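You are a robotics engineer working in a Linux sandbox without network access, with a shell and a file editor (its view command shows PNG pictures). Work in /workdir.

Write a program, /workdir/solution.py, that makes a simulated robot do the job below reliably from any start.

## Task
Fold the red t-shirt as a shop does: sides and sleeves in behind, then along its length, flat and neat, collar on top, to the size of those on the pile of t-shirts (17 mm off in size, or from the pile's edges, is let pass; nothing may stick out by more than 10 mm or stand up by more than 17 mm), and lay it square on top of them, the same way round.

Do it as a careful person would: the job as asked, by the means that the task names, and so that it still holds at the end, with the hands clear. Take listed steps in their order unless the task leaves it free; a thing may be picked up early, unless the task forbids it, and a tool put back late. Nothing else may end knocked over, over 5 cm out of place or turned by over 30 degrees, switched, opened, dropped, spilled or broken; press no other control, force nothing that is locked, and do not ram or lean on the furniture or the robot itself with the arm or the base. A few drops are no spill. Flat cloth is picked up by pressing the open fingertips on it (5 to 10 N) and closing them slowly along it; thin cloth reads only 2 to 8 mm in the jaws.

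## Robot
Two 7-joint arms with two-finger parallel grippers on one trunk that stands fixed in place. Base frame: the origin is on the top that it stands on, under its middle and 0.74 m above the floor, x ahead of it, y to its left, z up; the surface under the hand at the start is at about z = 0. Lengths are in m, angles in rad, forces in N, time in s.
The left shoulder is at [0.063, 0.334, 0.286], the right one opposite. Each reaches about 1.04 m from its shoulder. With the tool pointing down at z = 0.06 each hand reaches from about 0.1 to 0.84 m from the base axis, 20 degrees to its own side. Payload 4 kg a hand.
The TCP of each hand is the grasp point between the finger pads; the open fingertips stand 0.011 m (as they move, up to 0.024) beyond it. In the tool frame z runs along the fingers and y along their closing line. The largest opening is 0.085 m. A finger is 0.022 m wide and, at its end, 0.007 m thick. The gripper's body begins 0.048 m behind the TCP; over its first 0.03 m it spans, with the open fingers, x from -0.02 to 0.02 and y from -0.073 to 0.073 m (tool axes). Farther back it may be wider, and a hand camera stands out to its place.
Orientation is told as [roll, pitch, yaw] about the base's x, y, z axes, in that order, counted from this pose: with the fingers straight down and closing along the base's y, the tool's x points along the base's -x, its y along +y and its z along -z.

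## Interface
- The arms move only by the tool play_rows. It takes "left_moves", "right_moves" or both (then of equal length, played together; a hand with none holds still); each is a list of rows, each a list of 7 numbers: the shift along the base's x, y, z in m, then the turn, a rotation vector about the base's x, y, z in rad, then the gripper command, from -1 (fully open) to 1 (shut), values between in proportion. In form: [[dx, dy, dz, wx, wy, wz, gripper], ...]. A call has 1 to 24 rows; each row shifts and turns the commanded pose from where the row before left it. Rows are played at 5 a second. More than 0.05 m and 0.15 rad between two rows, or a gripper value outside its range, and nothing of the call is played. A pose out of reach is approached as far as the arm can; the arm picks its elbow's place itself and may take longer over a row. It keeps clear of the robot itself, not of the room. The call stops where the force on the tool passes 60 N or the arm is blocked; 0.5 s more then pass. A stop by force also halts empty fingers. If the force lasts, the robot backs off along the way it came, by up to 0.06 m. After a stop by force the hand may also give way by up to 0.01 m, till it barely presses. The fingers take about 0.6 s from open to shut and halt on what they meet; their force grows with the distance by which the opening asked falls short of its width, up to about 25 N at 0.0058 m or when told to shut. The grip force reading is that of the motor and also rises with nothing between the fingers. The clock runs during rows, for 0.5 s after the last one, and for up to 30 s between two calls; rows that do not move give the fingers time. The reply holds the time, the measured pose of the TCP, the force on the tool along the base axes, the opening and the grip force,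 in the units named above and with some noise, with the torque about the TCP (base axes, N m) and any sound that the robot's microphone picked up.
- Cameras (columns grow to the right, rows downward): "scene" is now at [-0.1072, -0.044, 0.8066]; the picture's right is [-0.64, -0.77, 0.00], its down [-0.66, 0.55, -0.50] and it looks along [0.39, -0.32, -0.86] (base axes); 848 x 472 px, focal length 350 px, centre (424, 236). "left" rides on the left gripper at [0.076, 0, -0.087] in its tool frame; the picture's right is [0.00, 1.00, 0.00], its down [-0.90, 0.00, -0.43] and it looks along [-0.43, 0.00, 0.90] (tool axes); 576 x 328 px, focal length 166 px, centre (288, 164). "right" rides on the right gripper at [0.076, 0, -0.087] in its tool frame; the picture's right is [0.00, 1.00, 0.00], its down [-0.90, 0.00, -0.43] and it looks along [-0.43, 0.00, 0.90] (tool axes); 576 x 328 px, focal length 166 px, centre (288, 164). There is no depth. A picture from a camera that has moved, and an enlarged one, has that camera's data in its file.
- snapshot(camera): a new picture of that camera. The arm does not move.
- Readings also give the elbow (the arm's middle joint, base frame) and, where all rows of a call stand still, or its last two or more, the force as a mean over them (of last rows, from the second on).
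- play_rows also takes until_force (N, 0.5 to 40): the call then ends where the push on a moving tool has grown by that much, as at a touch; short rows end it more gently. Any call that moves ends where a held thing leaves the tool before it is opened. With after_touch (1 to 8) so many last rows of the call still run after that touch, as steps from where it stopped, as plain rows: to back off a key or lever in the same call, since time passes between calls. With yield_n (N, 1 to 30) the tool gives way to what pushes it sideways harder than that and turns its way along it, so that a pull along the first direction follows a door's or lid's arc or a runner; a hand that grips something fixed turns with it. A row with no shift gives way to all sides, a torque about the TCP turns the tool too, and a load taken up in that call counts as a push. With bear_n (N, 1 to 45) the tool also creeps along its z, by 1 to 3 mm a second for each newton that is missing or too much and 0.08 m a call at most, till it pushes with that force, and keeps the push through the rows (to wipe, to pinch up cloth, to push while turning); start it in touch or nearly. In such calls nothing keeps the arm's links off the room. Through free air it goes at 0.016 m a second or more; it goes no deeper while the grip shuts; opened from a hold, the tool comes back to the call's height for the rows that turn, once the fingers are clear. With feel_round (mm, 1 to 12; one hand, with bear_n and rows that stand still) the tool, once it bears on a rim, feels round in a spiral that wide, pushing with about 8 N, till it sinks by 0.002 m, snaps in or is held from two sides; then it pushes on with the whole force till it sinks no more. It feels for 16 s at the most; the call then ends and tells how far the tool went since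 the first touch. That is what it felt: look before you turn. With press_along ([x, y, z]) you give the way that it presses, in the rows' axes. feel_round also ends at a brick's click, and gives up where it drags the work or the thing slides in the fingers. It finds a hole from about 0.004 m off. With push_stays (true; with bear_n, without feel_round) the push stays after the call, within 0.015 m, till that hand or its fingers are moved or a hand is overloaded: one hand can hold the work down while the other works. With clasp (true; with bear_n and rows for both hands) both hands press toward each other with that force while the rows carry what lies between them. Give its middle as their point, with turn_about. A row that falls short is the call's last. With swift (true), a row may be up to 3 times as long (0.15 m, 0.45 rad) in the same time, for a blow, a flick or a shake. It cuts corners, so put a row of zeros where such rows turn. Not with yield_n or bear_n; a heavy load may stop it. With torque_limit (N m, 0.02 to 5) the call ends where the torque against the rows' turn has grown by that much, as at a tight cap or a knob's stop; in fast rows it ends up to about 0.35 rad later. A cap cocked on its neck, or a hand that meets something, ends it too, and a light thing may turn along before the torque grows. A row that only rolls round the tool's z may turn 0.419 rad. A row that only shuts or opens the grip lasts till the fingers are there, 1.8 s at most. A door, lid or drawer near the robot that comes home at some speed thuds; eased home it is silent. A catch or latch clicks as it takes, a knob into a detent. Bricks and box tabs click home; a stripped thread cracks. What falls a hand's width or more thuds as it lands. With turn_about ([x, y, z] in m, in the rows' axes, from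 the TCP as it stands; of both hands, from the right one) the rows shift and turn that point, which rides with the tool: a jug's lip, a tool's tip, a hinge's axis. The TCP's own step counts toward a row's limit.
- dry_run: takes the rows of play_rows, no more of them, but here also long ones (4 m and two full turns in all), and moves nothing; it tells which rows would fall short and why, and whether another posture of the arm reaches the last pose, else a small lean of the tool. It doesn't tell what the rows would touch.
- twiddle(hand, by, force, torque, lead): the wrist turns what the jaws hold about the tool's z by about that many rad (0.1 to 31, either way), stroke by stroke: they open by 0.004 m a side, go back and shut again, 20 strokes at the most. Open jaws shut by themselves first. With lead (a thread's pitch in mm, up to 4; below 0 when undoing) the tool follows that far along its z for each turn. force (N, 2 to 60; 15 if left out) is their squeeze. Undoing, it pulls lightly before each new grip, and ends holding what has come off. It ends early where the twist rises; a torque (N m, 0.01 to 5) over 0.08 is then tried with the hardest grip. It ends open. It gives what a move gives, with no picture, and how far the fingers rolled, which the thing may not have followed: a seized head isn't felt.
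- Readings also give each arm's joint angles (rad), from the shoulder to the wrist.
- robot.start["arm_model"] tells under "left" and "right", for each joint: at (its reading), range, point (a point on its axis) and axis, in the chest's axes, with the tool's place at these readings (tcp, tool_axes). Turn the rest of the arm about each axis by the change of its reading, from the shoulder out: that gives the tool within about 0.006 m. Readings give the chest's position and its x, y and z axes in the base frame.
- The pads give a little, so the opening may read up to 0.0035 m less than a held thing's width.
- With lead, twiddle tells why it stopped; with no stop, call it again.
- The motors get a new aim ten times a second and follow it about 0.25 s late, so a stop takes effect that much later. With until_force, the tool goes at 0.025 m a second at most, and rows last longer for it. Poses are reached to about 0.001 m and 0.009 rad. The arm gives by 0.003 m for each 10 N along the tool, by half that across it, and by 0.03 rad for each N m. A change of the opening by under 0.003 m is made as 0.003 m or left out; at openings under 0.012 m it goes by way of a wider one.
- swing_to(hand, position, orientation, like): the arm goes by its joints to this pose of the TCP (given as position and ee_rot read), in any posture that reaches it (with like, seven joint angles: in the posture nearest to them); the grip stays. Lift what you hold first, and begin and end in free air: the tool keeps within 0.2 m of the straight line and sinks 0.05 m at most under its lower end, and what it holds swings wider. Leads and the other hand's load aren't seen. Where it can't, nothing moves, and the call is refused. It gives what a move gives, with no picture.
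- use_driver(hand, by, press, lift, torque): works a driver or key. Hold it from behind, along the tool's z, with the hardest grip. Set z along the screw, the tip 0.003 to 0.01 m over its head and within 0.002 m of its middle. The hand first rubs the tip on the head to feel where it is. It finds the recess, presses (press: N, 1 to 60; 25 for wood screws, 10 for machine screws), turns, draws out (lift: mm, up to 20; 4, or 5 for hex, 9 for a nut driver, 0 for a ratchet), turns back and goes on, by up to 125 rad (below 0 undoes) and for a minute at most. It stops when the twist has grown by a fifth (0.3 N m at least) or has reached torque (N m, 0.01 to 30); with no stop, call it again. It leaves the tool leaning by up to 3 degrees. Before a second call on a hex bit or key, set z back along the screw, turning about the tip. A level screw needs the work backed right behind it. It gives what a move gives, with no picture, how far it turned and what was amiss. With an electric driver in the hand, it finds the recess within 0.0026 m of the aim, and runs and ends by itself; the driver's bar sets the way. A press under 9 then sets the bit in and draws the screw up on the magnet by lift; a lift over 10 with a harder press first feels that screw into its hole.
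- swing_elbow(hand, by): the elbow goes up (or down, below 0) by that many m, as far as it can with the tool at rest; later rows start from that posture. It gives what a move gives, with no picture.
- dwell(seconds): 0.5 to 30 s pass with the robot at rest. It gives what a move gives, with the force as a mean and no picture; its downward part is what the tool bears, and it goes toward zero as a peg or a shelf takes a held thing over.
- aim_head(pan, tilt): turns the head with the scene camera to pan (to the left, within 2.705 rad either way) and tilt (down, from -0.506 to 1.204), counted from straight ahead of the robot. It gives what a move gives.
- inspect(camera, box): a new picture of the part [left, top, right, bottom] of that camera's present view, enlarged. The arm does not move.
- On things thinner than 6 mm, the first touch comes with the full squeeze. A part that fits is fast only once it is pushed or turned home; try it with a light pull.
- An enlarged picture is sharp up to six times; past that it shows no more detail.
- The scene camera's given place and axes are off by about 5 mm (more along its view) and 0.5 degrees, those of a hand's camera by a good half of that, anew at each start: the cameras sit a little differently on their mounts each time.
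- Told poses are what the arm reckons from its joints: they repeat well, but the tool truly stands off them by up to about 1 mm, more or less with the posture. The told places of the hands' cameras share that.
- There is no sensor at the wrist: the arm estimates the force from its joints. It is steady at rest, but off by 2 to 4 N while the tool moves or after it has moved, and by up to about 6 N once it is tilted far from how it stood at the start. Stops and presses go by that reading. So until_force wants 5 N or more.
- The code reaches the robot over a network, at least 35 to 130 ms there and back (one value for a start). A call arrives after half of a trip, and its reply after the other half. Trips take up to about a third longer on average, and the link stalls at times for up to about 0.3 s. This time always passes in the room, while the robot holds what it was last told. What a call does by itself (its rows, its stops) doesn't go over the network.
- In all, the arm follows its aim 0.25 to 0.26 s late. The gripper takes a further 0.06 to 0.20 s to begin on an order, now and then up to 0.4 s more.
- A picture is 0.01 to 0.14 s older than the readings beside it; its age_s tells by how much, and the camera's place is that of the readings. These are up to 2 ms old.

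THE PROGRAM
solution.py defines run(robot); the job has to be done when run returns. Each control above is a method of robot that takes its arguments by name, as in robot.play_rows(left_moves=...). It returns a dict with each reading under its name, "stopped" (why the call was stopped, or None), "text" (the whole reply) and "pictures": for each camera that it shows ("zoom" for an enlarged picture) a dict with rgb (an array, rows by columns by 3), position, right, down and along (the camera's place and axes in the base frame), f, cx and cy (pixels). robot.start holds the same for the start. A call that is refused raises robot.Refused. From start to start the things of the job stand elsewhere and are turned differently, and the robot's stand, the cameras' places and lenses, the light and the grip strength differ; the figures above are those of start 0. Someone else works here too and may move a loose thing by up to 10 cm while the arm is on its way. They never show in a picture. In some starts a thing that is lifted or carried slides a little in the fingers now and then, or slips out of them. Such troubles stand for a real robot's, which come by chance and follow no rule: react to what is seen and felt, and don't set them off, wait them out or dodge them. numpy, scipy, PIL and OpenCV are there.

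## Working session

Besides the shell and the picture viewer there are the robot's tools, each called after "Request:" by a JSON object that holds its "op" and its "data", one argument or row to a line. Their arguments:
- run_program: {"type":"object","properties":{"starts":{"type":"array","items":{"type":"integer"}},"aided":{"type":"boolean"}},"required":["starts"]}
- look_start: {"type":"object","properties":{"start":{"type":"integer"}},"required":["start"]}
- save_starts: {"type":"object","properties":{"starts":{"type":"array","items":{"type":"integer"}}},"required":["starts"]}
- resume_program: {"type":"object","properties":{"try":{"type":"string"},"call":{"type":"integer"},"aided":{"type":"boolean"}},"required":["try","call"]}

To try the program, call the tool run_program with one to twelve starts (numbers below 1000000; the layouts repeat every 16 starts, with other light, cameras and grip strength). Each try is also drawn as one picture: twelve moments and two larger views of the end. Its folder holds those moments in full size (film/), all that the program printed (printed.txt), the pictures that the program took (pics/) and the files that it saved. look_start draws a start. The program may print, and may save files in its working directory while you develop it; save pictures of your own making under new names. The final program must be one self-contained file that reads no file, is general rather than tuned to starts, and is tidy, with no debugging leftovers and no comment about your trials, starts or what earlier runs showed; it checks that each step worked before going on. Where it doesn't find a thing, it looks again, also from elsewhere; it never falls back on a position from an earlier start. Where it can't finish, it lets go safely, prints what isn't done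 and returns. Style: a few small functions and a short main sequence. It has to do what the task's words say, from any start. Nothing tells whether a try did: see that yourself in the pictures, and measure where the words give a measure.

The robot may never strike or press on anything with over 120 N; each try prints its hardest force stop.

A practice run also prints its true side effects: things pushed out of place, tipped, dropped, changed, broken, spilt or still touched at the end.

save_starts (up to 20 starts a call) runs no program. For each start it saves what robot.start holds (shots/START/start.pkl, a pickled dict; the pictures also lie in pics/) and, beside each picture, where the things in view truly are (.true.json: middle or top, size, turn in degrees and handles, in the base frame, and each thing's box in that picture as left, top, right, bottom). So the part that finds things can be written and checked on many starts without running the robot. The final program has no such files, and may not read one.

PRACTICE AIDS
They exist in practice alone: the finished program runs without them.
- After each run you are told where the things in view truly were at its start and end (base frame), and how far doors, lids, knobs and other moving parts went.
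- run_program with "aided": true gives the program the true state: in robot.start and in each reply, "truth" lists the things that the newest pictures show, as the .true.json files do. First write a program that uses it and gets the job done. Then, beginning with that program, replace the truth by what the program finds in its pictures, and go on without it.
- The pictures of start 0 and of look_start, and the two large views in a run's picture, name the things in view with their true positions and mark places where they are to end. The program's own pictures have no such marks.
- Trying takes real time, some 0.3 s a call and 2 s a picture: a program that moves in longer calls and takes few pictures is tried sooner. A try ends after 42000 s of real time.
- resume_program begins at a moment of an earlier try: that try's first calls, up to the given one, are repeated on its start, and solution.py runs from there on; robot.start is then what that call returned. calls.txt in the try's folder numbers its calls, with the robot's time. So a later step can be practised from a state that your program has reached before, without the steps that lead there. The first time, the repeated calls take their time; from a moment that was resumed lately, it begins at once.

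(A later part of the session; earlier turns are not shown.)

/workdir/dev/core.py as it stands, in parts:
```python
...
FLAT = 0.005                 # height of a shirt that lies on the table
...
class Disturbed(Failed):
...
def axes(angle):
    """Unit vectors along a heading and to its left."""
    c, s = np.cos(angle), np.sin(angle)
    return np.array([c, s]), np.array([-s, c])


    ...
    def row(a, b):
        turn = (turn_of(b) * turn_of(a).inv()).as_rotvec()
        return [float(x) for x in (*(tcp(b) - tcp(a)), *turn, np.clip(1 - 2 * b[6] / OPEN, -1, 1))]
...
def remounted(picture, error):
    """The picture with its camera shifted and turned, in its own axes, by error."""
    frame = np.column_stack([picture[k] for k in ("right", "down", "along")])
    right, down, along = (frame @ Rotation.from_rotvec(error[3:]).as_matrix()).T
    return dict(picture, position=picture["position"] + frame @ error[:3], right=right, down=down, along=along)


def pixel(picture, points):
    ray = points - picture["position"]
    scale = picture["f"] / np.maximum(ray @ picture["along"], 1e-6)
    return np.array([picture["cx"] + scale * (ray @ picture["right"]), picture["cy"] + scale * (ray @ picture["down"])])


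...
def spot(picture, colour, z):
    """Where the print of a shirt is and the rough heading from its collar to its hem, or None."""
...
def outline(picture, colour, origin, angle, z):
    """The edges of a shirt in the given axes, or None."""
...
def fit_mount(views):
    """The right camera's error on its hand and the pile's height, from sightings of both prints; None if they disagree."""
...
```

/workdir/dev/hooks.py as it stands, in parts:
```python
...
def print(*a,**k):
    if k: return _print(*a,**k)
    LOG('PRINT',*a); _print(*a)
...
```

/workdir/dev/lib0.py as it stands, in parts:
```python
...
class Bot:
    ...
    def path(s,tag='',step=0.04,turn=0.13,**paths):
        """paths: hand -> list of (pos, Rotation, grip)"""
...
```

Request:
{"op": "run_program", "data": {
  "starts": [1000,1001,1002,1003,1004,1005,1006,1007,1008,1009,1010,1011]
}}

```text
start 1000: the program ran to its end; ended at 196 s after 251 calls; force stops 0; side effects: none; picture: runs/031_start1000/film.png
truly, at the start (base frame, m): red t-shirt middle [0.355, -0.166, 0.002], its own corners (two of the hem, then the upper outer ends) [[0.64, -0.148, 0.002], [0.429, 0.11, 0.002], [0.107, -0.043, 0.003], [0.426, -0.433, 0.003]], the middle of its top edge [0.198, -0.294, 0.002], 100% lying open; white wash basket middle [0.495, -0.679, 0.033], turned 135.0 degrees
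truly, at the end (base frame, m): red t-shirt middle [0.183, 0.21, 0.055], its own corners (two of the hem, then the upper outer ends) [[0.144, 0.127, 0.047], [0.103, 0.146, 0.047], [0.165, 0.172, 0.046], [0.124, 0.212, 0.054]], the middle of its top edge [0.114, 0.127, 0.044], 25% lying open; folded blue t-shirt middle [0.179, 0.203, 0.031], turned 140.0 degrees; folded green t-shirt middle [0.176, 0.189, 0.01], turned 138.0 degrees
A finishing touch is left out: the hands cannot reach over the pile
A finishing touch is left out: the hands cannot reach over the pile
Done: the shirt lies on the pile, folded to 188 x 222 mm

start 1001: the program ran to its end; ended at 156 s after 79 calls; force stops 0; side effects: none; picture: runs/031_start1001/film.png
truly, at the start (base frame, m): red t-shirt middle [0.368, -0.26, 0.002], its own corners (two of the hem, then the upper outer ends) [[0.588, -0.441, 0.002], [0.61, -0.109, 0.002], [0.27, 0.0, 0.003], [0.237, -0.504, 0.003]], the middle of its top edge [0.165, -0.246, 0.002], 100% lying open; folded blue t-shirt middle [0.341, 0.177, 0.031], turned 123.0 degrees; folded green t-shirt middle [0.336, 0.172, 0.01], turned 120.0 degrees
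truly, at the end (base frame, m): red t-shirt middle [0.354, 0.188, 0.053], its own corners (two of the hem, then the upper outer ends) [[0.289, 0.13, 0.048], [0.262, 0.152, 0.048], [0.341, 0.153, 0.05], [0.301, 0.191, 0.055]], the middle of its top edge [0.259, 0.123, 0.043], 27% lying open; folded blue t-shirt middle [0.341, 0.177, 0.031], turned 123.0 degrees; folded green t-shirt middle [0.336, 0.172, 0.01], turned 120.0 degrees; label feeder middle [0.389, 0.63, 0.038], turned 90.0 degrees
Done: the shirt lies on the pile, folded to 180 x 232 mm

start 1002: the program ran to its end; ended at 184 s after 90 calls; force stops 0; side effects: none; picture: runs/031_start1002/film.png
truly, at the start (base frame, m): red t-shirt middle [0.365, -0.29, 0.002], its own corners (two of the hem, then the upper outer ends) [[0.602, -0.449, 0.002], [0.59, -0.116, 0.002], [0.242, -0.042, 0.003], [0.259, -0.546, 0.003]], the middle of its top edge [0.162, -0.297, 0.002], 100% lying open; folded blue t-shirt middle [0.366, 0.137, 0.031], turned 80.0 degrees; folded green t-shirt middle [0.357, 0.14, 0.01], turned 78.0 degrees
truly, at the end (base frame, m): red t-shirt middle [0.373, 0.135, 0.054], its own corners (two of the hem, then the upper outer ends) [[0.276, 0.139, 0.05], [0.282, 0.146, 0.055], [0.324, 0.107, 0.05], [0.348, 0.191, 0.055]], the middle of its top edge [0.268, 0.154, 0.046], 25% lying open; folded blue t-shirt middle [0.366, 0.137, 0.031], turned 80.0 degrees; folded green t-shirt middle [0.357, 0.14, 0.01], turned 78.0 degrees; label feeder middle [0.389, 0.63, 0.038], turned 90.0 degrees
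Done: the shirt lies on the pile, folded to 180 x 222 mm

start 1003: the program ran to its end; ended at 158 s after 79 calls; force stops 0; side effects: none; picture: runs/031_start1003/film.png
truly, at the start (base frame, m): red t-shirt middle [0.367, -0.323, 0.002], its own corners (two of the hem, then the upper outer ends) [[0.563, -0.53, 0.002], [0.625, -0.202, 0.002], [0.301, -0.054, 0.003], [0.207, -0.549, 0.003]], the middle of its top edge [0.168, -0.285, 0.002], 100% lying open; folded blue t-shirt middle [0.485, 0.136, 0.031], turned 90.0 degrees; folded green t-shirt middle [0.475, 0.134, 0.01], turned 87.0 degrees
truly, at the end (base frame, m): red t-shirt middle [0.492, 0.134, 0.054], its own corners (two of the hem, then the upper outer ends) [[0.401, 0.109, 0.047], [0.392, 0.163, 0.046], [0.456, 0.13, 0.047], [0.453, 0.174, 0.057]], the middle of its top edge [0.381, 0.13, 0.043], 26% lying open; folded blue t-shirt middle [0.485, 0.136, 0.031], turned 90.0 degrees; folded green t-shirt middle [0.475, 0.134, 0.01], turned 87.0 degrees; label feeder middle [0.389, 0.63, 0.038], turned 90.0 degrees
Done: the shirt lies on the pile, folded to 186 x 230 mm

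start 1004: the program ran to its end; ended at 187 s after 107 calls; force stops 0; side effects: none; picture: runs/031_start1004/film.png
truly, at the start (base frame, m): red t-shirt middle [0.35, -0.293, 0.002], its own corners (two of the hem, then the upper outer ends) [[0.592, -0.444, 0.002], [0.57, -0.112, 0.002], [0.219, -0.049, 0.003], [0.252, -0.553, 0.003]], the middle of its top edge [0.147, -0.307, 0.002], 100% lying open; folded blue t-shirt middle [0.31, 0.196, 0.031], turned 115.0 degrees; folded green t-shirt middle [0.303, 0.19, 0.01], turned 113.0 degrees; white wash basket middle [0.07, -0.73, 0.033], turned 90.0 degrees
truly, at the end (base frame, m): red t-shirt middle [0.317, 0.203, 0.053], its own corners (two of the hem, then the upper outer ends) [[0.249, 0.113, 0.046], [0.229, 0.17, 0.048], [0.276, 0.148, 0.049], [0.257, 0.231, 0.063]], the middle of its top edge [0.219, 0.152, 0.043], 27% lying open; folded blue t-shirt middle [0.31, 0.196, 0.031], turned 115.0 degrees; folded green t-shirt middle [0.302, 0.19, 0.01], turned 113.0 degrees; label feeder middle [0.389, 0.63, 0.038], turned 90.0 degrees; green tea box middle [0.49, 0.754, 0.022], turned 93.0 degrees; lavender soap middle [0.407, 0.754, 0.013], turned 87.0 degrees; succulent middle [-0.035, 0.21, 0.053], turned -70.0 degrees; fudge box middle [0.325, 0.754, 0.016], turned 86.0 degrees
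Done: the shirt lies on the pile, folded to 190 x 226 mm

start 1005: the program ran to its end; ended at 166 s after 80 calls; force stops 0; side effects: none; picture: runs/031_start1005/film.png
truly, at the start (base frame, m): red t-shirt middle [0.348, -0.299, 0.002], its own corners (two of the hem, then the upper outer ends) [[0.589, -0.451, 0.002], [0.568, -0.119, 0.002], [0.218, -0.055, 0.003], [0.249, -0.558, 0.003]], the middle of its top edge [0.145, -0.312, 0.002], 100% lying open; folded blue t-shirt middle [0.344, 0.191, 0.031], turned 91.0 degrees; folded green t-shirt middle [0.334, 0.186, 0.01], turned 89.0 degrees
truly, at the end (base frame, m): red t-shirt middle [0.356, 0.191, 0.054], its own corners (two of the hem, then the upper outer ends) [[0.269, 0.176, 0.048], [0.272, 0.205, 0.051], [0.317, 0.189, 0.05], [0.305, 0.234, 0.055]], the middle of its top edge [0.242, 0.19, 0.043], 26% lying open; folded blue t-shirt middle [0.344, 0.191, 0.031], turned 91.0 degrees; folded green t-shirt middle [0.334, 0.186, 0.01], turned 89.0 degrees; label feeder middle [0.389, 0.63, 0.038], turned 90.0 degrees; succulent middle [-0.035, 0.21, 0.053], turned -70.0 degrees; fudge box middle [0.325, 0.754, 0.016], turned 86.0 degrees
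Done: the shirt lies on the pile, folded to 186 x 226 mm

start 1006: the program ran to its end; ended at 192 s after 90 calls; force stops 0; side effects: none; picture: runs/031_start1006/film.png
truly, at the start (base frame, m): red t-shirt middle [0.367, -0.315, 0.002], its own corners (two of the hem, then the upper outer ends) [[0.588, -0.495, 0.002], [0.608, -0.162, 0.002], [0.267, -0.056, 0.003], [0.237, -0.56, 0.003]], the middle of its top edge [0.164, -0.303, 0.002], 100% lying open; folded blue t-shirt middle [0.317, 0.189, 0.031], turned 65.0 degrees; folded green t-shirt middle [0.308, 0.185, 0.01], turned 62.0 degrees
truly, at the end (base frame, m): red t-shirt middle [0.325, 0.186, 0.053], its own corners (two of the hem, then the upper outer ends) [[0.214, 0.205, 0.05], [0.254, 0.27, 0.052], [0.263, 0.161, 0.051], [0.301, 0.243, 0.062]], the middle of its top edge [0.241, 0.239, 0.052], 26% lying open; folded blue t-shirt middle [0.317, 0.189, 0.031], turned 65.0 degrees; folded green t-shirt middle [0.308, 0.185, 0.01], turned 62.0 degrees; label feeder middle [0.389, 0.63, 0.038], turned 90.0 degrees; green tea box middle [0.49, 0.754, 0.022], turned 93.0 degrees; succulent middle [-0.035, 0.21, 0.053], turned -70.0 degrees; lavender soap middle [0.407, 0.754, 0.013], turned 87.0 degrees; fudge box middle [0.325, 0.754, 0.016], turned 86.0 degrees
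Done: the shirt lies on the pile, folded to 188 x 224 mm

start 1007: the program ran to its end; ended at 164 s after 80 calls; force stops 0; side effects: none; picture: runs/031_start1007/film.png
truly, at the start (base frame, m): red t-shirt middle [0.362, -0.275, 0.002], its own corners (two of the hem, then the upper outer ends) [[0.566, -0.474, 0.002], [0.616, -0.145, 0.002], [0.286, -0.009, 0.003], [0.211, -0.507, 0.003]], the middle of its top edge [0.161, -0.245, 0.002], 100% lying open; folded blue t-shirt middle [0.332, 0.177, 0.031], turned 76.0 degrees; folded green t-shirt middle [0.323, 0.178, 0.01], turned 74.0 degrees
truly, at the end (base frame, m): red t-shirt middle [0.339, 0.177, 0.053], its own corners (two of the hem, then the upper outer ends) [[0.234, 0.174, 0.046], [0.252, 0.224, 0.047], [0.278, 0.138, 0.051], [0.315, 0.221, 0.054]], the middle of its top edge [0.23, 0.198, 0.043], 27% lying open; folded blue t-shirt middle [0.332, 0.177, 0.031], turned 76.0 degrees; folded green t-shirt middle [0.323, 0.178, 0.01], turned 74.0 degrees; label feeder middle [0.389, 0.63, 0.038], turned 90.0 degrees; succulent middle [-0.035, 0.21, 0.053], turned -70.0 degrees; fudge box middle [0.325, 0.754, 0.016], turned 86.0 degrees
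Done: the shirt lies on the pile, folded to 188 x 226 mm

start 1008: the program ran to its end; ended at 152 s after 79 calls; force stops 0; side effects: none; picture: runs/031_start1008/film.png
truly, at the start (base frame, m): red t-shirt middle [0.347, -0.293, 0.002], its own corners (two of the hem, then the upper outer ends) [[0.567, -0.474, 0.002], [0.589, -0.142, 0.002], [0.249, -0.033, 0.003], [0.216, -0.537, 0.003]], the middle of its top edge [0.144, -0.279, 0.002], 100% lying open; folded blue t-shirt middle [0.461, 0.163, 0.031], turned 63.0 degrees; folded green t-shirt middle [0.452, 0.159, 0.01], turned 60.0 degrees
truly, at the end (base frame, m): red t-shirt middle [0.464, 0.159, 0.054], its own corners (two of the hem, then the upper outer ends) [[0.37, 0.178, 0.05], [0.381, 0.198, 0.053], [0.405, 0.133, 0.052], [0.435, 0.22, 0.061]], the middle of its top edge [0.372, 0.211, 0.044], 27% lying open; folded blue t-shirt middle [0.461, 0.163, 0.031], turned 63.0 degrees; folded green t-shirt middle [0.452, 0.159, 0.01], turned 60.0 degrees; label feeder middle [0.389, 0.63, 0.038], turned 90.0 degrees; green tea box middle [0.49, 0.754, 0.022], turned 93.0 degrees; fudge box middle [0.325, 0.754, 0.016], turned 86.0 degrees
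Done: the shirt lies on the pile, folded to 192 x 222 mm

start 1009: the program ran to its end; ended at 187 s after 90 calls; force stops 0; side effects: none; picture: runs/031_start1009/film.png
truly, at the start (base frame, m): red t-shirt middle [0.339, -0.294, 0.002], its own corners (two of the hem, then the upper outer ends) [[0.578, -0.449, 0.002], [0.562, -0.117, 0.002], [0.212, -0.048, 0.003], [0.237, -0.552, 0.002]], the middle of its top edge [0.136, -0.304, 0.002], 100% lying open; folded blue t-shirt middle [0.414, 0.156, 0.031], turned 83.0 degrees; folded green t-shirt middle [0.404, 0.16, 0.01], turned 80.0 degrees; white wash basket middle [0.07, -0.73, 0.033], turned 90.0 degrees
truly, at the end (base frame, m): red t-shirt middle [0.418, 0.158, 0.054], its own corners (two of the hem, then the upper outer ends) [[0.318, 0.144, 0.049], [0.327, 0.199, 0.049], [0.372, 0.131, 0.051], [0.391, 0.21, 0.055]], the middle of its top edge [0.31, 0.164, 0.044], 26% lying open; folded blue t-shirt middle [0.414, 0.156, 0.031], turned 83.0 degrees; folded green t-shirt middle [0.404, 0.16, 0.01], turned 80.0 degrees; label feeder middle [0.389, 0.63, 0.038], turned 90.0 degrees; green tea box middle [0.49, 0.754, 0.022], turned 93.0 degrees
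Done: the shirt lies on the pile, folded to 190 x 226 mm

start 1010: the program ran to its end; ended at 176 s after 97 calls; force stops 0; side effects: none; picture: runs/031_start1010/film.png
truly, at the start (base frame, m): red t-shirt middle [0.345, -0.289, 0.002], its own corners (two of the hem, then the upper outer ends) [[0.589, -0.435, 0.002], [0.562, -0.103, 0.002], [0.21, -0.047, 0.003], [0.252, -0.55, 0.003]], the middle of its top edge [0.143, -0.306, 0.002], 100% lying open; folded blue t-shirt middle [0.335, 0.178, 0.031], turned 119.0 degrees; folded green t-shirt middle [0.329, 0.174, 0.01], turned 117.0 degrees
truly, at the end (base frame, m): red t-shirt middle [0.348, 0.186, 0.053], its own corners (two of the hem, then the upper outer ends) [[0.294, 0.111, 0.048], [0.257, 0.168, 0.05], [0.329, 0.137, 0.051], [0.277, 0.186, 0.058]], the middle of its top edge [0.246, 0.132, 0.043], 29% lying open; folded blue t-shirt middle [0.335, 0.178, 0.031], turned 119.0 degrees; folded green t-shirt middle [0.329, 0.174, 0.01], turned 117.0 degrees; label feeder middle [0.389, 0.63, 0.038], turned 90.0 degrees
Done: the shirt lies on the pile, folded to 194 x 236 mm

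start 1011: the program ran to its end; ended at 154 s after 79 calls; force stops 0; side effects: none; picture: runs/031_start1011/film.png
truly, at the start (base frame, m): red t-shirt middle [0.351, -0.307, 0.002], its own corners (two of the hem, then the upper outer ends) [[0.569, -0.49, 0.002], [0.594, -0.158, 0.002], [0.256, -0.046, 0.003], [0.217, -0.549, 0.003]], the middle of its top edge [0.149, -0.291, 0.002], 100% lying open; folded blue t-shirt middle [0.486, 0.166, 0.031], turned 99.0 degrees; folded green t-shirt middle [0.475, 0.155, 0.01], turned 96.0 degrees; white wash basket middle [0.07, -0.73, 0.033], turned 90.0 degrees
truly, at the end (base frame, m): red t-shirt middle [0.502, 0.167, 0.053], its own corners (two of the hem, then the upper outer ends) [[0.417, 0.12, 0.048], [0.409, 0.189, 0.046], [0.465, 0.144, 0.046], [0.45, 0.199, 0.055]], the middle of its top edge [0.386, 0.152, 0.043], 28% lying open; folded blue t-shirt middle [0.486, 0.166, 0.031], turned 99.0 degrees; folded green t-shirt middle [0.475, 0.155, 0.01], turned 96.0 degrees; label feeder middle [0.389, 0.63, 0.038], turned 90.0 degrees
Done: the shirt lies on the pile, folded to 190 x 236 mm
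```

```bash
cd /workdir; ls runs/031_start1000 runs/031_start1000/film; ls runs/031_start1000/pics | tail -8; cat runs/031_start1000/pics/$(ls runs/031_start1000/pics | grep json | tail -1) | head -c 900; cat runs/031_start1000/printed.txt | head -c 600
```

```text
runs/031_start1000:
calls.txt
film
film.png
pics
printed.txt
solution.py

runs/031_start1000/film:
00_0s.png
01_0s.png
02_22s.png
03_38s.png
04_57s.png
05_75s.png
06_99s.png
07_114s.png
08_137s.png
09_153s.png
10_179s.png
11_196s.png
239_right.json
239_right.png
242_right.json
242_right.png
273_right.json
273_right.png
275_right.json
275_right.png
{"position": [0.2523, 0.1833, 0.3785], "right": [0.7708, -0.6371, -0.0011], "down": [-0.5746, -0.696, 0.4308], "along": [-0.2753, -0.3314, -0.9025], "f": 165.5, "cx": 288.0, "cy": 164.0, "age_s": 0.087}A finishing touch is left out: the hands cannot reach over the pile
A finishing touch is left out: the hands cannot reach over the pile
Done: the shirt lies on the pile, folded to 188 x 222 mm
```

View /workdir/runs/031_start1006/film.png

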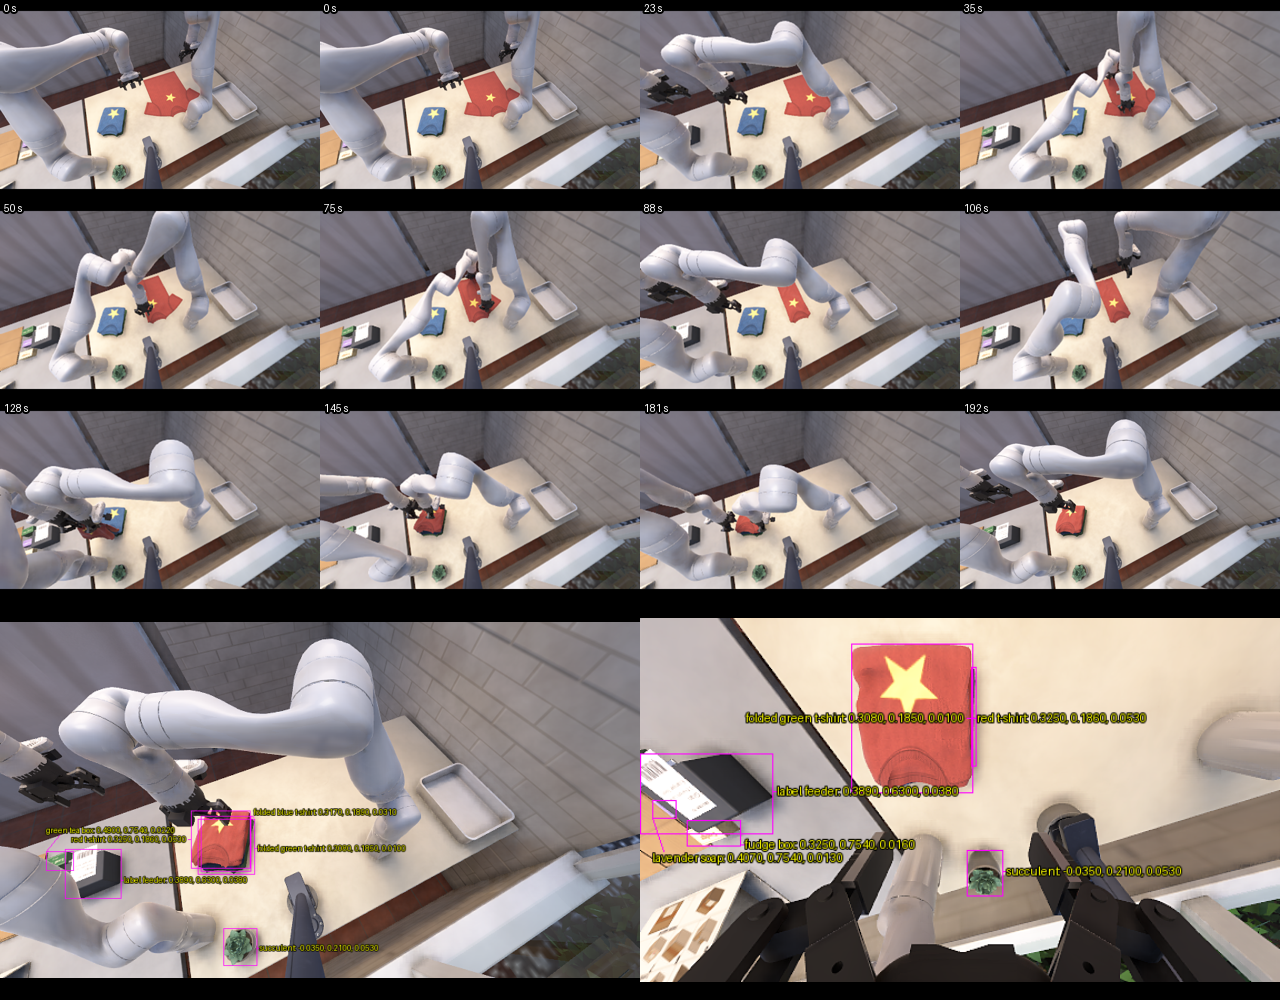

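```bash
cd /workdir && cat > dev/judge.py <<'EOF'
import sys,glob,json,numpy as np,cv2,re
sys.path.insert(0,'/workdir/dev'); from core import *
PILE={0:(.461,.163,63),1:(.414,.156,83),2:(.335,.178,119),3:(.486,.166,99),4:(.427,.151,105),5:(.491,.138,109),6:(.368,.201,120),7:(.385,.173,92),8:(.179,.203,140),9:(.341,.177,123),10:(.366,.137,80),11:(.485,.136,90),12:(.31,.196,115),13:(.344,.191,91),14:(.317,.189,65),15:(.332,.177,76)}
OVR=eval(sys.argv[2]) if len(sys.argv)>2 else {}
def load(f):
    p={k:np.array(v) for k,v in json.load(open(f[:-3]+'json')).items()}; p['rgb']=cv2.imread(f)[...,::-1].copy(); return p
def ortho(p,c,a,z,step=.001,h=.15):
    u,n=axes(a); g=np.arange(-h,h,step)+step/2; xy=c+g[:,None,None]*u+g[None,:,None]*n
    return cv2.remap(p['rgb'],*(pixel(p,np.dstack([xy,np.full(xy.shape[:2],z)]))-.5).astype('f4'),cv2.INTER_CUBIC),g
tiles=[]
for d in sorted(glob.glob(f'/workdir/runs/{sys.argv[1]}_start*'),key=lambda d:int(d.split('start')[-1])):
    k=int(d.split('start')[-1]); x,y,a=OVR.get(k,PILE[k%16]); c=np.array([x,y]); a=np.radians(a-90)
    fs=sorted(glob.glob(d+'/pics/*_right.png')); P=[load(f) for f in fs]
    views=[],[]
    for p in [p for p,f in zip(P,fs) if '/000_' not in f][:5]:
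        for i,(col,z) in enumerate(((redness,FLAT),(blueness,.04))):
            f=spot(p,col,z)
            if f and f.area>(780,680)[i]: views[i].append((p,f))
    fit=fit_mount(views); mount=fit[0] if fit else np.zeros(6)
    T=[(p['position'][:2]-c)@axes(a)[1] for p in P]
    L=remounted([p for p,t in zip(P,T) if t>.035][-1],mount); R=remounted([p for p,t in zip(P,T) if -.14<t<-.045][-1],mount)
    l,r=(outline(p,redness,c,a,.053) for p in (L,R))
    if not(l and r): print(k,'no packet'); continue
    zs=np.arange(.045,.1,.001); sc=[]
    for z in zs:
        (A,g),(B,_)=ortho(L,c,a,z),ortho(R,c,a,z)
        f=lambda I:(lambda v:cv2.GaussianBlur(v,(0,0),1.5)-cv2.GaussianBlur(v,(0,0),5))(np.log(I.astype('f4').sum(-1)+1))
        A,B=f(A),f(B); row=[]
        for s0,s1,t in ((.02,.095,.04),(-.08,-.04,.045)):
            m=((g>s0)&(g<s1))[:,None]&(abs(g)<t)[None]; row.append(np.corrcoef(A[m],B[m])[0,1])
        sc.append(row)
    e=np.array([np.nanmax(l.left),-np.nanmin(r.right),np.nanmax(r.far),-np.nanmin(r.near)])
    out=[np.nanmax(v)-np.nanmedian(v) for v in (l.left,-r.right)]
    mm=lambda v:np.round(np.array(v)*1000).astype(int).tolist()
    print(k,k%16,'cal' if fit else 'raw','size',mm([e[0]+e[1],e[2]+e[3]]),'edges L R far near vs true',mm(e-[.0945,.0945,.1145,.1145]),'beyond median',mm(out),'z star, collar',mm(zs[np.argmax(sc,0)]))
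    A,B=ortho(L,c,a,.056,.0009)[0],ortho(R,c,a,.056,.0009)[0]; n=A.shape[0]; B[:,n//2:]=A[:,n//2:]; im=B[::-1,::-1,::-1].copy()
    cv2.rectangle(im,(n//2-105,n//2-127),(n//2+105,n//2+127),(255,255,0),1); cv2.putText(im,str(k),(4,18),0,.6,(0,0,0),2); tiles.append(im)
while len(tiles)%4: tiles.append(tiles[0]*0)
cv2.imwrite(f'/workdir/j{sys.argv[1]}.png',np.vstack([np.hstack(tiles[i:i+4]) for i in range(0,len(tiles),4)]))
EOF
python dev/judge.py 031; echo; python dev/judge.py 030 | cut -d' ' -f1,21-
```

```text
1000 8 cal size [188, 222] edges L R far near vs true [3, -4, -3, -4] beyond median [10, 6] z star, collar [68, 64]
1001 9 cal size [182, 230] edges L R far near vs true [-3, -4, 9, -8] beyond median [4, 8] z star, collar [67, 62]
1002 10 cal size [178, 224] edges L R far near vs true [-5, -6, -1, -4] beyond median [4, 2] z star, collar [68, 69]
1003 11 cal size [186, 228] edges L R far near vs true [-3, 0, 1, -2] beyond median [4, 6] z star, collar [66, 66]
1004 12 cal size [194, 230] edges L R far near vs true [3, 2, 3, -2] beyond median [4, 12] z star, collar [67, 66]
1005 13 cal size [188, 226] edges L R far near vs true [-5, 4, 1, -4] beyond median [4, 12] z star, collar [69, 66]
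1006 14 cal size [190, 226] edges L R far near vs true [3, -2, 1, -4] beyond median [8, 2] z star, collar [73, 68]
1007 15 cal size [190, 226] edges L R far near vs true [3, -2, -3, 0] beyond median [8, 6] z star, collar [67, 64]
1008 0 cal size [192, 220] edges L R far near vs true [-3, 6, -7, -2] beyond median [2, 11] z star, collar [63, 66]
1009 1 cal size [190, 224] edges L R far near vs true [3, -2, -5, 0] beyond median [6, 4] z star, collar [68, 65]
1010 2 cal size [192, 230] edges L R far near vs true [1, 2, 7, -6] beyond median [2, 6] z star, collar [61, 56]
1011 3 cal size [190, 234] edges L R far near vs true [-1, 2, 9, -4] beyond median [6, 4] z star, collar [67, 62]

330 10] z star, collar [69, 65]
331 4] z star, collar [67, 61]
333 6] z star, collar [71, 69]
334 8] z star, collar [66, 66]
335 6] z star, collar [68, 65]
336 6] z star, collar [68, 70]
337 4] z star, collar [69, 63]
338 8] z star, collar [74, 70]
339 7] z star, collar [65, 63]
341 6] z star, collar [70, 67]
348 8] z star, collar [66, 65]
440 12] z star, collar [69, 65]
```

View /workdir/j031.png

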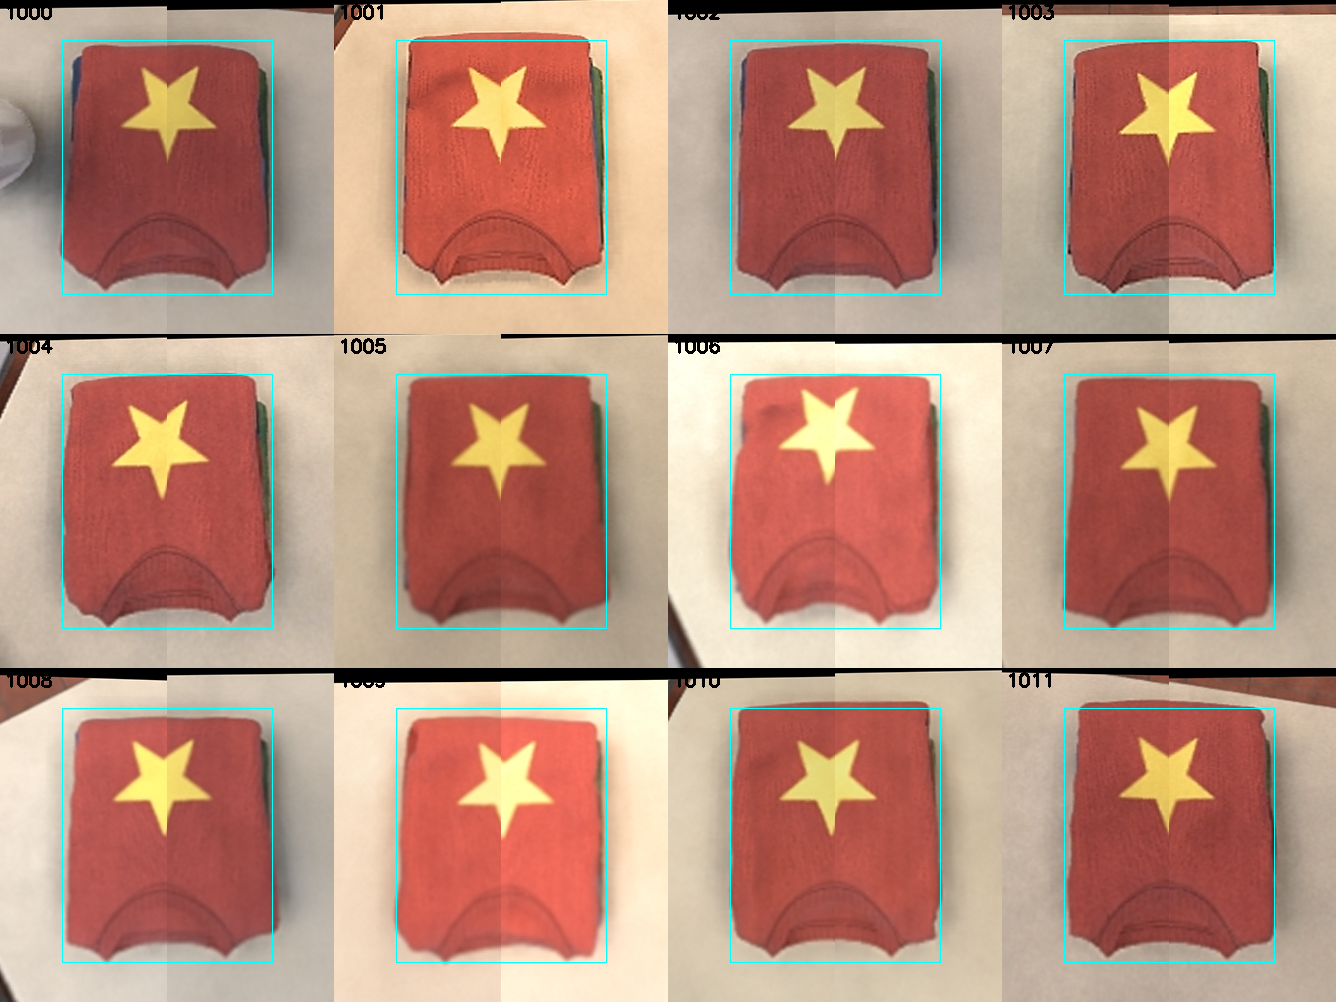

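```bash
cd /workdir; python -c "print([k%16 for k in (20004,731205,48022,903111,555556,12341,777782,300007,64008,424252,99984,861113)])"; cmp solution.py dev/core.py
```

```text
[4, 5, 6, 7, 4, 5, 6, 7, 8, 12, 0, 9]
```

Request:
{"op": "run_program", "data": {
  "starts": [20004,731205,48022,903111,555556,12341,777782,300007,64008,424252,99984,861113]
}}

```text
start 20004: the program ran to its end; ended at 187 s after 89 calls; force stops 0; side effects: none; picture: runs/032_start20004/film.png
truly, at the start (base frame, m): red t-shirt middle [0.345, -0.322, 0.002], its own corners (two of the hem, then the upper outer ends) [[0.545, -0.525, 0.002], [0.601, -0.197, 0.002], [0.274, -0.054, 0.003], [0.189, -0.551, 0.003]], the middle of its top edge [0.145, -0.288, 0.002], 100% lying open; folded blue t-shirt middle [0.427, 0.151, 0.031], turned 105.0 degrees; folded green t-shirt middle [0.417, 0.138, 0.01], turned 102.0 degrees
truly, at the end (base frame, m): red t-shirt middle [0.433, 0.15, 0.054], its own corners (two of the hem, then the upper outer ends) [[0.35, 0.102, 0.046], [0.349, 0.122, 0.049], [0.382, 0.097, 0.051], [0.366, 0.18, 0.057]], the middle of its top edge [0.327, 0.123, 0.047], 27% lying open; folded blue t-shirt middle [0.427, 0.151, 0.031], turned 105.0 degrees; folded green t-shirt middle [0.418, 0.138, 0.01], turned 102.0 degrees; label feeder middle [0.389, 0.63, 0.038], turned 90.0 degrees; green tea box middle [0.49, 0.754, 0.022], turned 93.0 degrees; lavender soap middle [0.407, 0.754, 0.013], turned 87.0 degrees
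Done: the shirt lies on the pile, folded to 190 x 230 mm

start 731205: the program ran to its end; ended at 149 s after 79 calls; force stops 0; side effects: none; picture: runs/032_start731205/film.png
truly, at the start (base frame, m): red t-shirt middle [0.404, -0.284, 0.002], its own corners (two of the hem, then the upper outer ends) [[0.606, -0.485, 0.002], [0.659, -0.156, 0.002], [0.331, -0.017, 0.003], [0.251, -0.515, 0.003]], the middle of its top edge [0.204, -0.252, 0.002], 100% lying open; folded blue t-shirt middle [0.491, 0.138, 0.031], turned 109.0 degrees; folded green t-shirt middle [0.482, 0.128, 0.01], turned 107.0 degrees
truly, at the end (base frame, m): red t-shirt middle [0.498, 0.139, 0.054], its own corners (two of the hem, then the upper outer ends) [[0.418, 0.097, 0.048], [0.404, 0.132, 0.048], [0.459, 0.133, 0.053], [0.457, 0.151, 0.065]], the middle of its top edge [0.403, 0.1, 0.044], 25% lying open; folded blue t-shirt middle [0.491, 0.138, 0.031], turned 109.0 degrees; folded green t-shirt middle [0.482, 0.128, 0.01], turned 107.0 degrees; label feeder middle [0.439, 0.63, 0.038], turned 90.0 degrees; green tea box middle [0.54, 0.754, 0.022], turned 93.0 degrees
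Done: the shirt lies on the pile, folded to 182 x 222 mm

start 48022: the program ran to its end; ended at 185 s after 93 calls; force stops 0; side effects: none; picture: runs/032_start48022/film.png
truly, at the start (base frame, m): red t-shirt middle [0.335, -0.296, 0.002], its own corners (two of the hem, then the upper outer ends) [[0.578, -0.444, 0.002], [0.553, -0.112, 0.002], [0.202, -0.053, 0.003], [0.239, -0.556, 0.003]], the middle of its top edge [0.133, -0.311, 0.002], 100% lying open; folded blue t-shirt middle [0.368, 0.201, 0.031], turned 120.0 degrees; folded green t-shirt middle [0.362, 0.196, 0.01], turned 118.0 degrees
truly, at the end (base frame, m): red t-shirt middle [0.379, 0.207, 0.053], its own corners (two of the hem, then the upper outer ends) [[0.297, 0.148, 0.047], [0.284, 0.164, 0.047], [0.348, 0.139, 0.052], [0.322, 0.235, 0.057]], the middle of its top edge [0.291, 0.152, 0.049], 26% lying open; folded blue t-shirt middle [0.368, 0.201, 0.031], turned 120.0 degrees; folded green t-shirt middle [0.362, 0.196, 0.01], turned 118.0 degrees; label feeder middle [0.389, 0.63, 0.038], turned 90.0 degrees
Done: the shirt lies on the pile, folded to 186 x 226 mm

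start 903111: the program ran to its end; ended at 184 s after 89 calls; force stops 0; side effects: none; picture: runs/032_start903111/film.png
truly, at the start (base frame, m): red t-shirt middle [0.342, -0.296, 0.002], its own corners (two of the hem, then the upper outer ends) [[0.592, -0.433, 0.002], [0.552, -0.103, 0.002], [0.198, -0.059, 0.003], [0.258, -0.56, 0.002]], the middle of its top edge [0.14, -0.32, 0.002], 100% lying open; folded blue t-shirt middle [0.385, 0.173, 0.031], turned 92.0 degrees; folded green t-shirt middle [0.375, 0.168, 0.01], turned 90.0 degrees
truly, at the end (base frame, m): red t-shirt middle [0.396, 0.174, 0.055], its own corners (two of the hem, then the upper outer ends) [[0.31, 0.149, 0.052], [0.302, 0.173, 0.051], [0.362, 0.159, 0.053], [0.338, 0.219, 0.056]], the middle of its top edge [0.291, 0.169, 0.044], 25% lying open; folded blue t-shirt middle [0.385, 0.173, 0.031], turned 92.0 degrees; folded green t-shirt middle [0.375, 0.168, 0.01], turned 90.0 degrees; label feeder middle [0.389, 0.63, 0.038], turned 90.0 degrees; green tea box middle [0.49, 0.754, 0.022], turned 93.0 degrees; lavender soap middle [0.407, 0.754, 0.013], turned 87.0 degrees; fudge box middle [0.325, 0.754, 0.016], turned 86.0 degrees
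Done: the shirt lies on the pile, folded to 184 x 224 mm

start 555556: the program ran to its end; ended at 157 s after 79 calls; force stops 0; side effects: none; picture: runs/032_start555556/film.png
truly, at the start (base frame, m): red t-shirt middle [0.345, -0.322, 0.002], its own corners (two of the hem, then the upper outer ends) [[0.545, -0.525, 0.002], [0.601, -0.197, 0.002], [0.274, -0.054, 0.003], [0.189, -0.551, 0.003]], the middle of its top edge [0.145, -0.288, 0.002], 100% lying open; folded blue t-shirt middle [0.427, 0.151, 0.031], turned 105.0 degrees; folded green t-shirt middle [0.418, 0.138, 0.01], turned 102.0 degrees
truly, at the end (base frame, m): red t-shirt middle [0.435, 0.154, 0.053], its own corners (two of the hem, then the upper outer ends) [[0.353, 0.104, 0.05], [0.339, 0.146, 0.047], [0.403, 0.096, 0.051], [0.38, 0.192, 0.057]], the middle of its top edge [0.33, 0.121, 0.043], 27% lying open; folded blue t-shirt middle [0.427, 0.151, 0.031], turned 105.0 degrees; folded green t-shirt middle [0.418, 0.138, 0.01], turned 102.0 degrees; label feeder middle [0.389, 0.63, 0.038], turned 90.0 degrees; green tea box middle [0.49, 0.754, 0.022], turned 93.0 degrees
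Done: the shirt lies on the pile, folded to 194 x 230 mm

start 12341: the program ran to its end; ended at 157 s after 79 calls; force stops 0; side effects: none; picture: runs/032_start12341/film.png
truly, at the start (base frame, m): red t-shirt middle [0.404, -0.284, 0.002], its own corners (two of the hem, then the upper outer ends) [[0.606, -0.485, 0.002], [0.659, -0.156, 0.002], [0.331, -0.017, 0.003], [0.251, -0.515, 0.003]], the middle of its top edge [0.204, -0.252, 0.002], 100% lying open; folded blue t-shirt middle [0.491, 0.138, 0.031], turned 109.0 degrees; folded green t-shirt middle [0.482, 0.128, 0.01], turned 107.0 degrees
truly, at the end (base frame, m): red t-shirt middle [0.499, 0.136, 0.054], its own corners (two of the hem, then the upper outer ends) [[0.432, 0.099, 0.059], [0.395, 0.118, 0.048], [0.49, 0.067, 0.053], [0.444, 0.173, 0.054]], the middle of its top edge [0.404, 0.099, 0.046], 25% lying open; folded blue t-shirt middle [0.491, 0.138, 0.031], turned 109.0 degrees; folded green t-shirt middle [0.482, 0.128, 0.01], turned 107.0 degrees; label feeder middle [0.439, 0.63, 0.038], turned 90.0 degrees; green tea box middle [0.54, 0.754, 0.022], turned 93.0 degrees
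Done: the shirt lies on the pile, folded to 180 x 224 mm

start 777782: the program ran to its end; ended at 192 s after 95 calls; force stops 0; side effects: none; picture: runs/032_start777782/film.png
truly, at the start (base frame, m): red t-shirt middle [0.335, -0.296, 0.002], its own corners (two of the hem, then the upper outer ends) [[0.578, -0.444, 0.002], [0.553, -0.112, 0.002], [0.202, -0.053, 0.003], [0.239, -0.556, 0.003]], the middle of its top edge [0.133, -0.311, 0.002], 100% lying open; folded blue t-shirt middle [0.368, 0.201, 0.031], turned 120.0 degrees; folded green t-shirt middle [0.362, 0.196, 0.01], turned 118.0 degrees
truly, at the end (base frame, m): red t-shirt middle [0.376, 0.208, 0.054], its own corners (two of the hem, then the upper outer ends) [[0.319, 0.133, 0.054], [0.281, 0.171, 0.046], [0.364, 0.142, 0.05], [0.317, 0.239, 0.059]], the middle of its top edge [0.276, 0.157, 0.043], 26% lying open; folded blue t-shirt middle [0.368, 0.201, 0.031], turned 120.0 degrees; folded green t-shirt middle [0.362, 0.196, 0.01], turned 118.0 degrees; label feeder middle [0.389, 0.63, 0.038], turned 90.0 degrees
Done: the shirt lies on the pile, folded to 182 x 230 mm

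start 300007: the program ran to its end; ended at 186 s after 90 calls; force stops 0; side effects: none; picture: runs/032_start300007/film.png
truly, at the start (base frame, m): red t-shirt middle [0.342, -0.296, 0.002], its own corners (two of the hem, then the upper outer ends) [[0.592, -0.433, 0.002], [0.552, -0.103, 0.002], [0.198, -0.059, 0.003], [0.258, -0.56, 0.002]], the middle of its top edge [0.14, -0.32, 0.002], 100% lying open; folded blue t-shirt middle [0.385, 0.173, 0.031], turned 92.0 degrees; folded green t-shirt middle [0.375, 0.168, 0.01], turned 90.0 degrees
truly, at the end (base frame, m): red t-shirt middle [0.391, 0.173, 0.053], its own corners (two of the hem, then the upper outer ends) [[0.304, 0.13, 0.047], [0.298, 0.175, 0.051], [0.343, 0.119, 0.062], [0.339, 0.226, 0.059]], the middle of its top edge [0.281, 0.174, 0.043], 27% lying open; folded blue t-shirt middle [0.385, 0.173, 0.031], turned 92.0 degrees; folded green t-shirt middle [0.375, 0.168, 0.01], turned 90.0 degrees; label feeder middle [0.389, 0.63, 0.038], turned 90.0 degrees; fudge box middle [0.325, 0.754, 0.016], turned 86.0 degrees
Done: the shirt lies on the pile, folded to 182 x 228 mm

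start 64008: the program ran to its end; ended at 157 s after 185 calls; force stops 0; side effects: none; picture: runs/032_start64008/film.png
truly, at the start (base frame, m): red t-shirt middle [0.355, -0.166, 0.002], its own corners (two of the hem, then the upper outer ends) [[0.64, -0.148, 0.002], [0.429, 0.11, 0.002], [0.107, -0.043, 0.003], [0.426, -0.433, 0.003]], the middle of its top edge [0.198, -0.294, 0.002], 100% lying open; white wash basket middle [0.495, -0.679, 0.033], turned 135.0 degrees; folded blue t-shirt middle [0.179, 0.203, 0.031], turned 140.0 degrees; folded green t-shirt middle [0.176, 0.189, 0.01], turned 138.0 degrees
truly, at the end (base frame, m): red t-shirt middle [0.184, 0.207, 0.054], its own corners (two of the hem, then the upper outer ends) [[0.15, 0.123, 0.046], [0.1, 0.155, 0.046], [0.193, 0.145, 0.052], [0.129, 0.188, 0.055]], the middle of its top edge [0.115, 0.119, 0.043], 26% lying open; folded blue t-shirt middle [0.179, 0.203, 0.031], turned 140.0 degrees; folded green t-shirt middle [0.176, 0.189, 0.01], turned 138.0 degrees
Done: the shirt lies on the pile, folded to 186 x 230 mm

start 424252: the program ran to its end; ended at 156 s after 87 calls; force stops 0; side effects: none; picture: runs/032_start424252/film.png
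truly, at the start (base frame, m): red t-shirt middle [0.35, -0.293, 0.002], its own corners (two of the hem, then the upper outer ends) [[0.592, -0.444, 0.002], [0.57, -0.112, 0.002], [0.219, -0.049, 0.003], [0.252, -0.553, 0.003]], the middle of its top edge [0.147, -0.307, 0.002], 100% lying open; folded blue t-shirt middle [0.31, 0.196, 0.031], turned 115.0 degrees
truly, at the end (base frame, m): red t-shirt middle [0.321, 0.2, 0.053], its own corners (two of the hem, then the upper outer ends) [[0.254, 0.15, 0.048], [0.236, 0.171, 0.047], [0.291, 0.146, 0.051], [0.257, 0.223, 0.058]], the middle of its top edge [0.219, 0.151, 0.043], 27% lying open; folded blue t-shirt middle [0.31, 0.196, 0.031], turned 115.0 degrees; folded green t-shirt middle [0.302, 0.19, 0.01], turned 113.0 degrees; succulent middle [-0.035, 0.21, 0.053], turned -70.0 degrees
Done: the shirt lies on the pile, folded to 194 x 232 mm

start 99984: the program ran to its end; ended at 210 s after 97 calls; force stops 0; side effects: none; picture: runs/032_start99984/film.png
truly, at the start (base frame, m): red t-shirt middle [0.347, -0.293, 0.002], its own corners (two of the hem, then the upper outer ends) [[0.567, -0.474, 0.002], [0.589, -0.142, 0.002], [0.249, -0.033, 0.003], [0.216, -0.537, 0.003]], the middle of its top edge [0.144, -0.279, 0.002], 100% lying open; folded blue t-shirt middle [0.461, 0.163, 0.031], turned 63.0 degrees; folded green t-shirt middle [0.452, 0.159, 0.01], turned 60.0 degrees
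truly, at the end (base frame, m): red t-shirt middle [0.465, 0.164, 0.053], its own corners (two of the hem, then the upper outer ends) [[0.36, 0.177, 0.047], [0.386, 0.219, 0.051], [0.394, 0.163, 0.053], [0.45, 0.225, 0.057]], the middle of its top edge [0.371, 0.212, 0.044], 27% lying open; folded blue t-shirt middle [0.461, 0.163, 0.031], turned 63.0 degrees; folded green t-shirt middle [0.452, 0.159, 0.01], turned 60.0 degrees; label feeder middle [0.389, 0.63, 0.038], turned 90.0 degrees; green tea box middle [0.49, 0.754, 0.022], turned 93.0 degrees; fudge box middle [0.325, 0.754, 0.016], turned 86.0 degrees
Done: the shirt lies on the pile, folded to 186 x 228 mm

start 861113: the program ran to its end; ended at 155 s after 79 calls; force stops 0; side effects: none; picture: runs/032_start861113/film.png
truly, at the start (base frame, m): red t-shirt middle [0.368, -0.26, 0.002], its own corners (two of the hem, then the upper outer ends) [[0.588, -0.441, 0.002], [0.61, -0.109, 0.002], [0.27, 0.0, 0.003], [0.237, -0.504, 0.003]], the middle of its top edge [0.165, -0.246, 0.002], 100% lying open; folded blue t-shirt middle [0.341, 0.177, 0.031], turned 123.0 degrees; folded green t-shirt middle [0.336, 0.172, 0.01], turned 120.0 degrees
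truly, at the end (base frame, m): red t-shirt middle [0.349, 0.179, 0.054], its own corners (two of the hem, then the upper outer ends) [[0.287, 0.12, 0.053], [0.269, 0.134, 0.048], [0.33, 0.156, 0.054], [0.293, 0.191, 0.055]], the middle of its top edge [0.256, 0.12, 0.043], 26% lying open; folded blue t-shirt middle [0.341, 0.177, 0.031], turned 123.0 degrees; folded green t-shirt middle [0.336, 0.171, 0.01], turned 120.0 degrees; label feeder middle [0.389, 0.63, 0.038], turned 90.0 degrees
Done: the shirt lies on the pile, folded to 178 x 224 mm
```

```bash
cd /workdir && python dev/judge.py 032
```

```text
12341 5 cal size [182, 226] edges L R far near vs true [-11, 4, -3, 0] beyond median [2, 10] z star, collar [69, 70]
20004 4 cal size [190, 228] edges L R far near vs true [-1, 2, -1, 0] beyond median [2, 10] z star, collar [66, 65]
48022 6 cal size [184, 226] edges L R far near vs true [-3, -2, 5, -8] beyond median [6, 4] z star, collar [70, 70]
64008 8 cal size [186, 232] edges L R far near vs true [-5, 2, -1, 4] beyond median [4, 10] z star, collar [67, 63]
99984 0 cal size [188, 230] edges L R far near vs true [3, -4, -5, 6] beyond median [4, 2] z star, collar [67, 68]
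300007 7 cal size [182, 228] edges L R far near vs true [-3, -4, -1, 0] beyond median [2, 6] z star, collar [63, 64]
424252 12 cal size [192, 228] edges L R far near vs true [1, 2, 3, -4] beyond median [6, 6] z star, collar [62, 63]
555556 4 cal size [194, 228] edges L R far near vs true [3, 2, 3, -4] beyond median [6, 8] z star, collar [65, 66]
731205 5 cal size [182, 220] edges L R far near vs true [-5, -2, -3, -6] beyond median [2, 6] z star, collar [65, 65]
777782 6 cal size [182, 230] edges L R far near vs true [-1, -6, 3, -2] beyond median [4, 6] z star, collar [69, 68]
861113 9 cal size [180, 222] edges L R far near vs true [-9, 0, -3, -4] beyond median [4, 8] z star, collar [64, 63]
903111 7 cal size [184, 224] edges L R far near vs true [-5, 0, -1, -4] beyond median [2, 12] z star, collar [71, 66]
```

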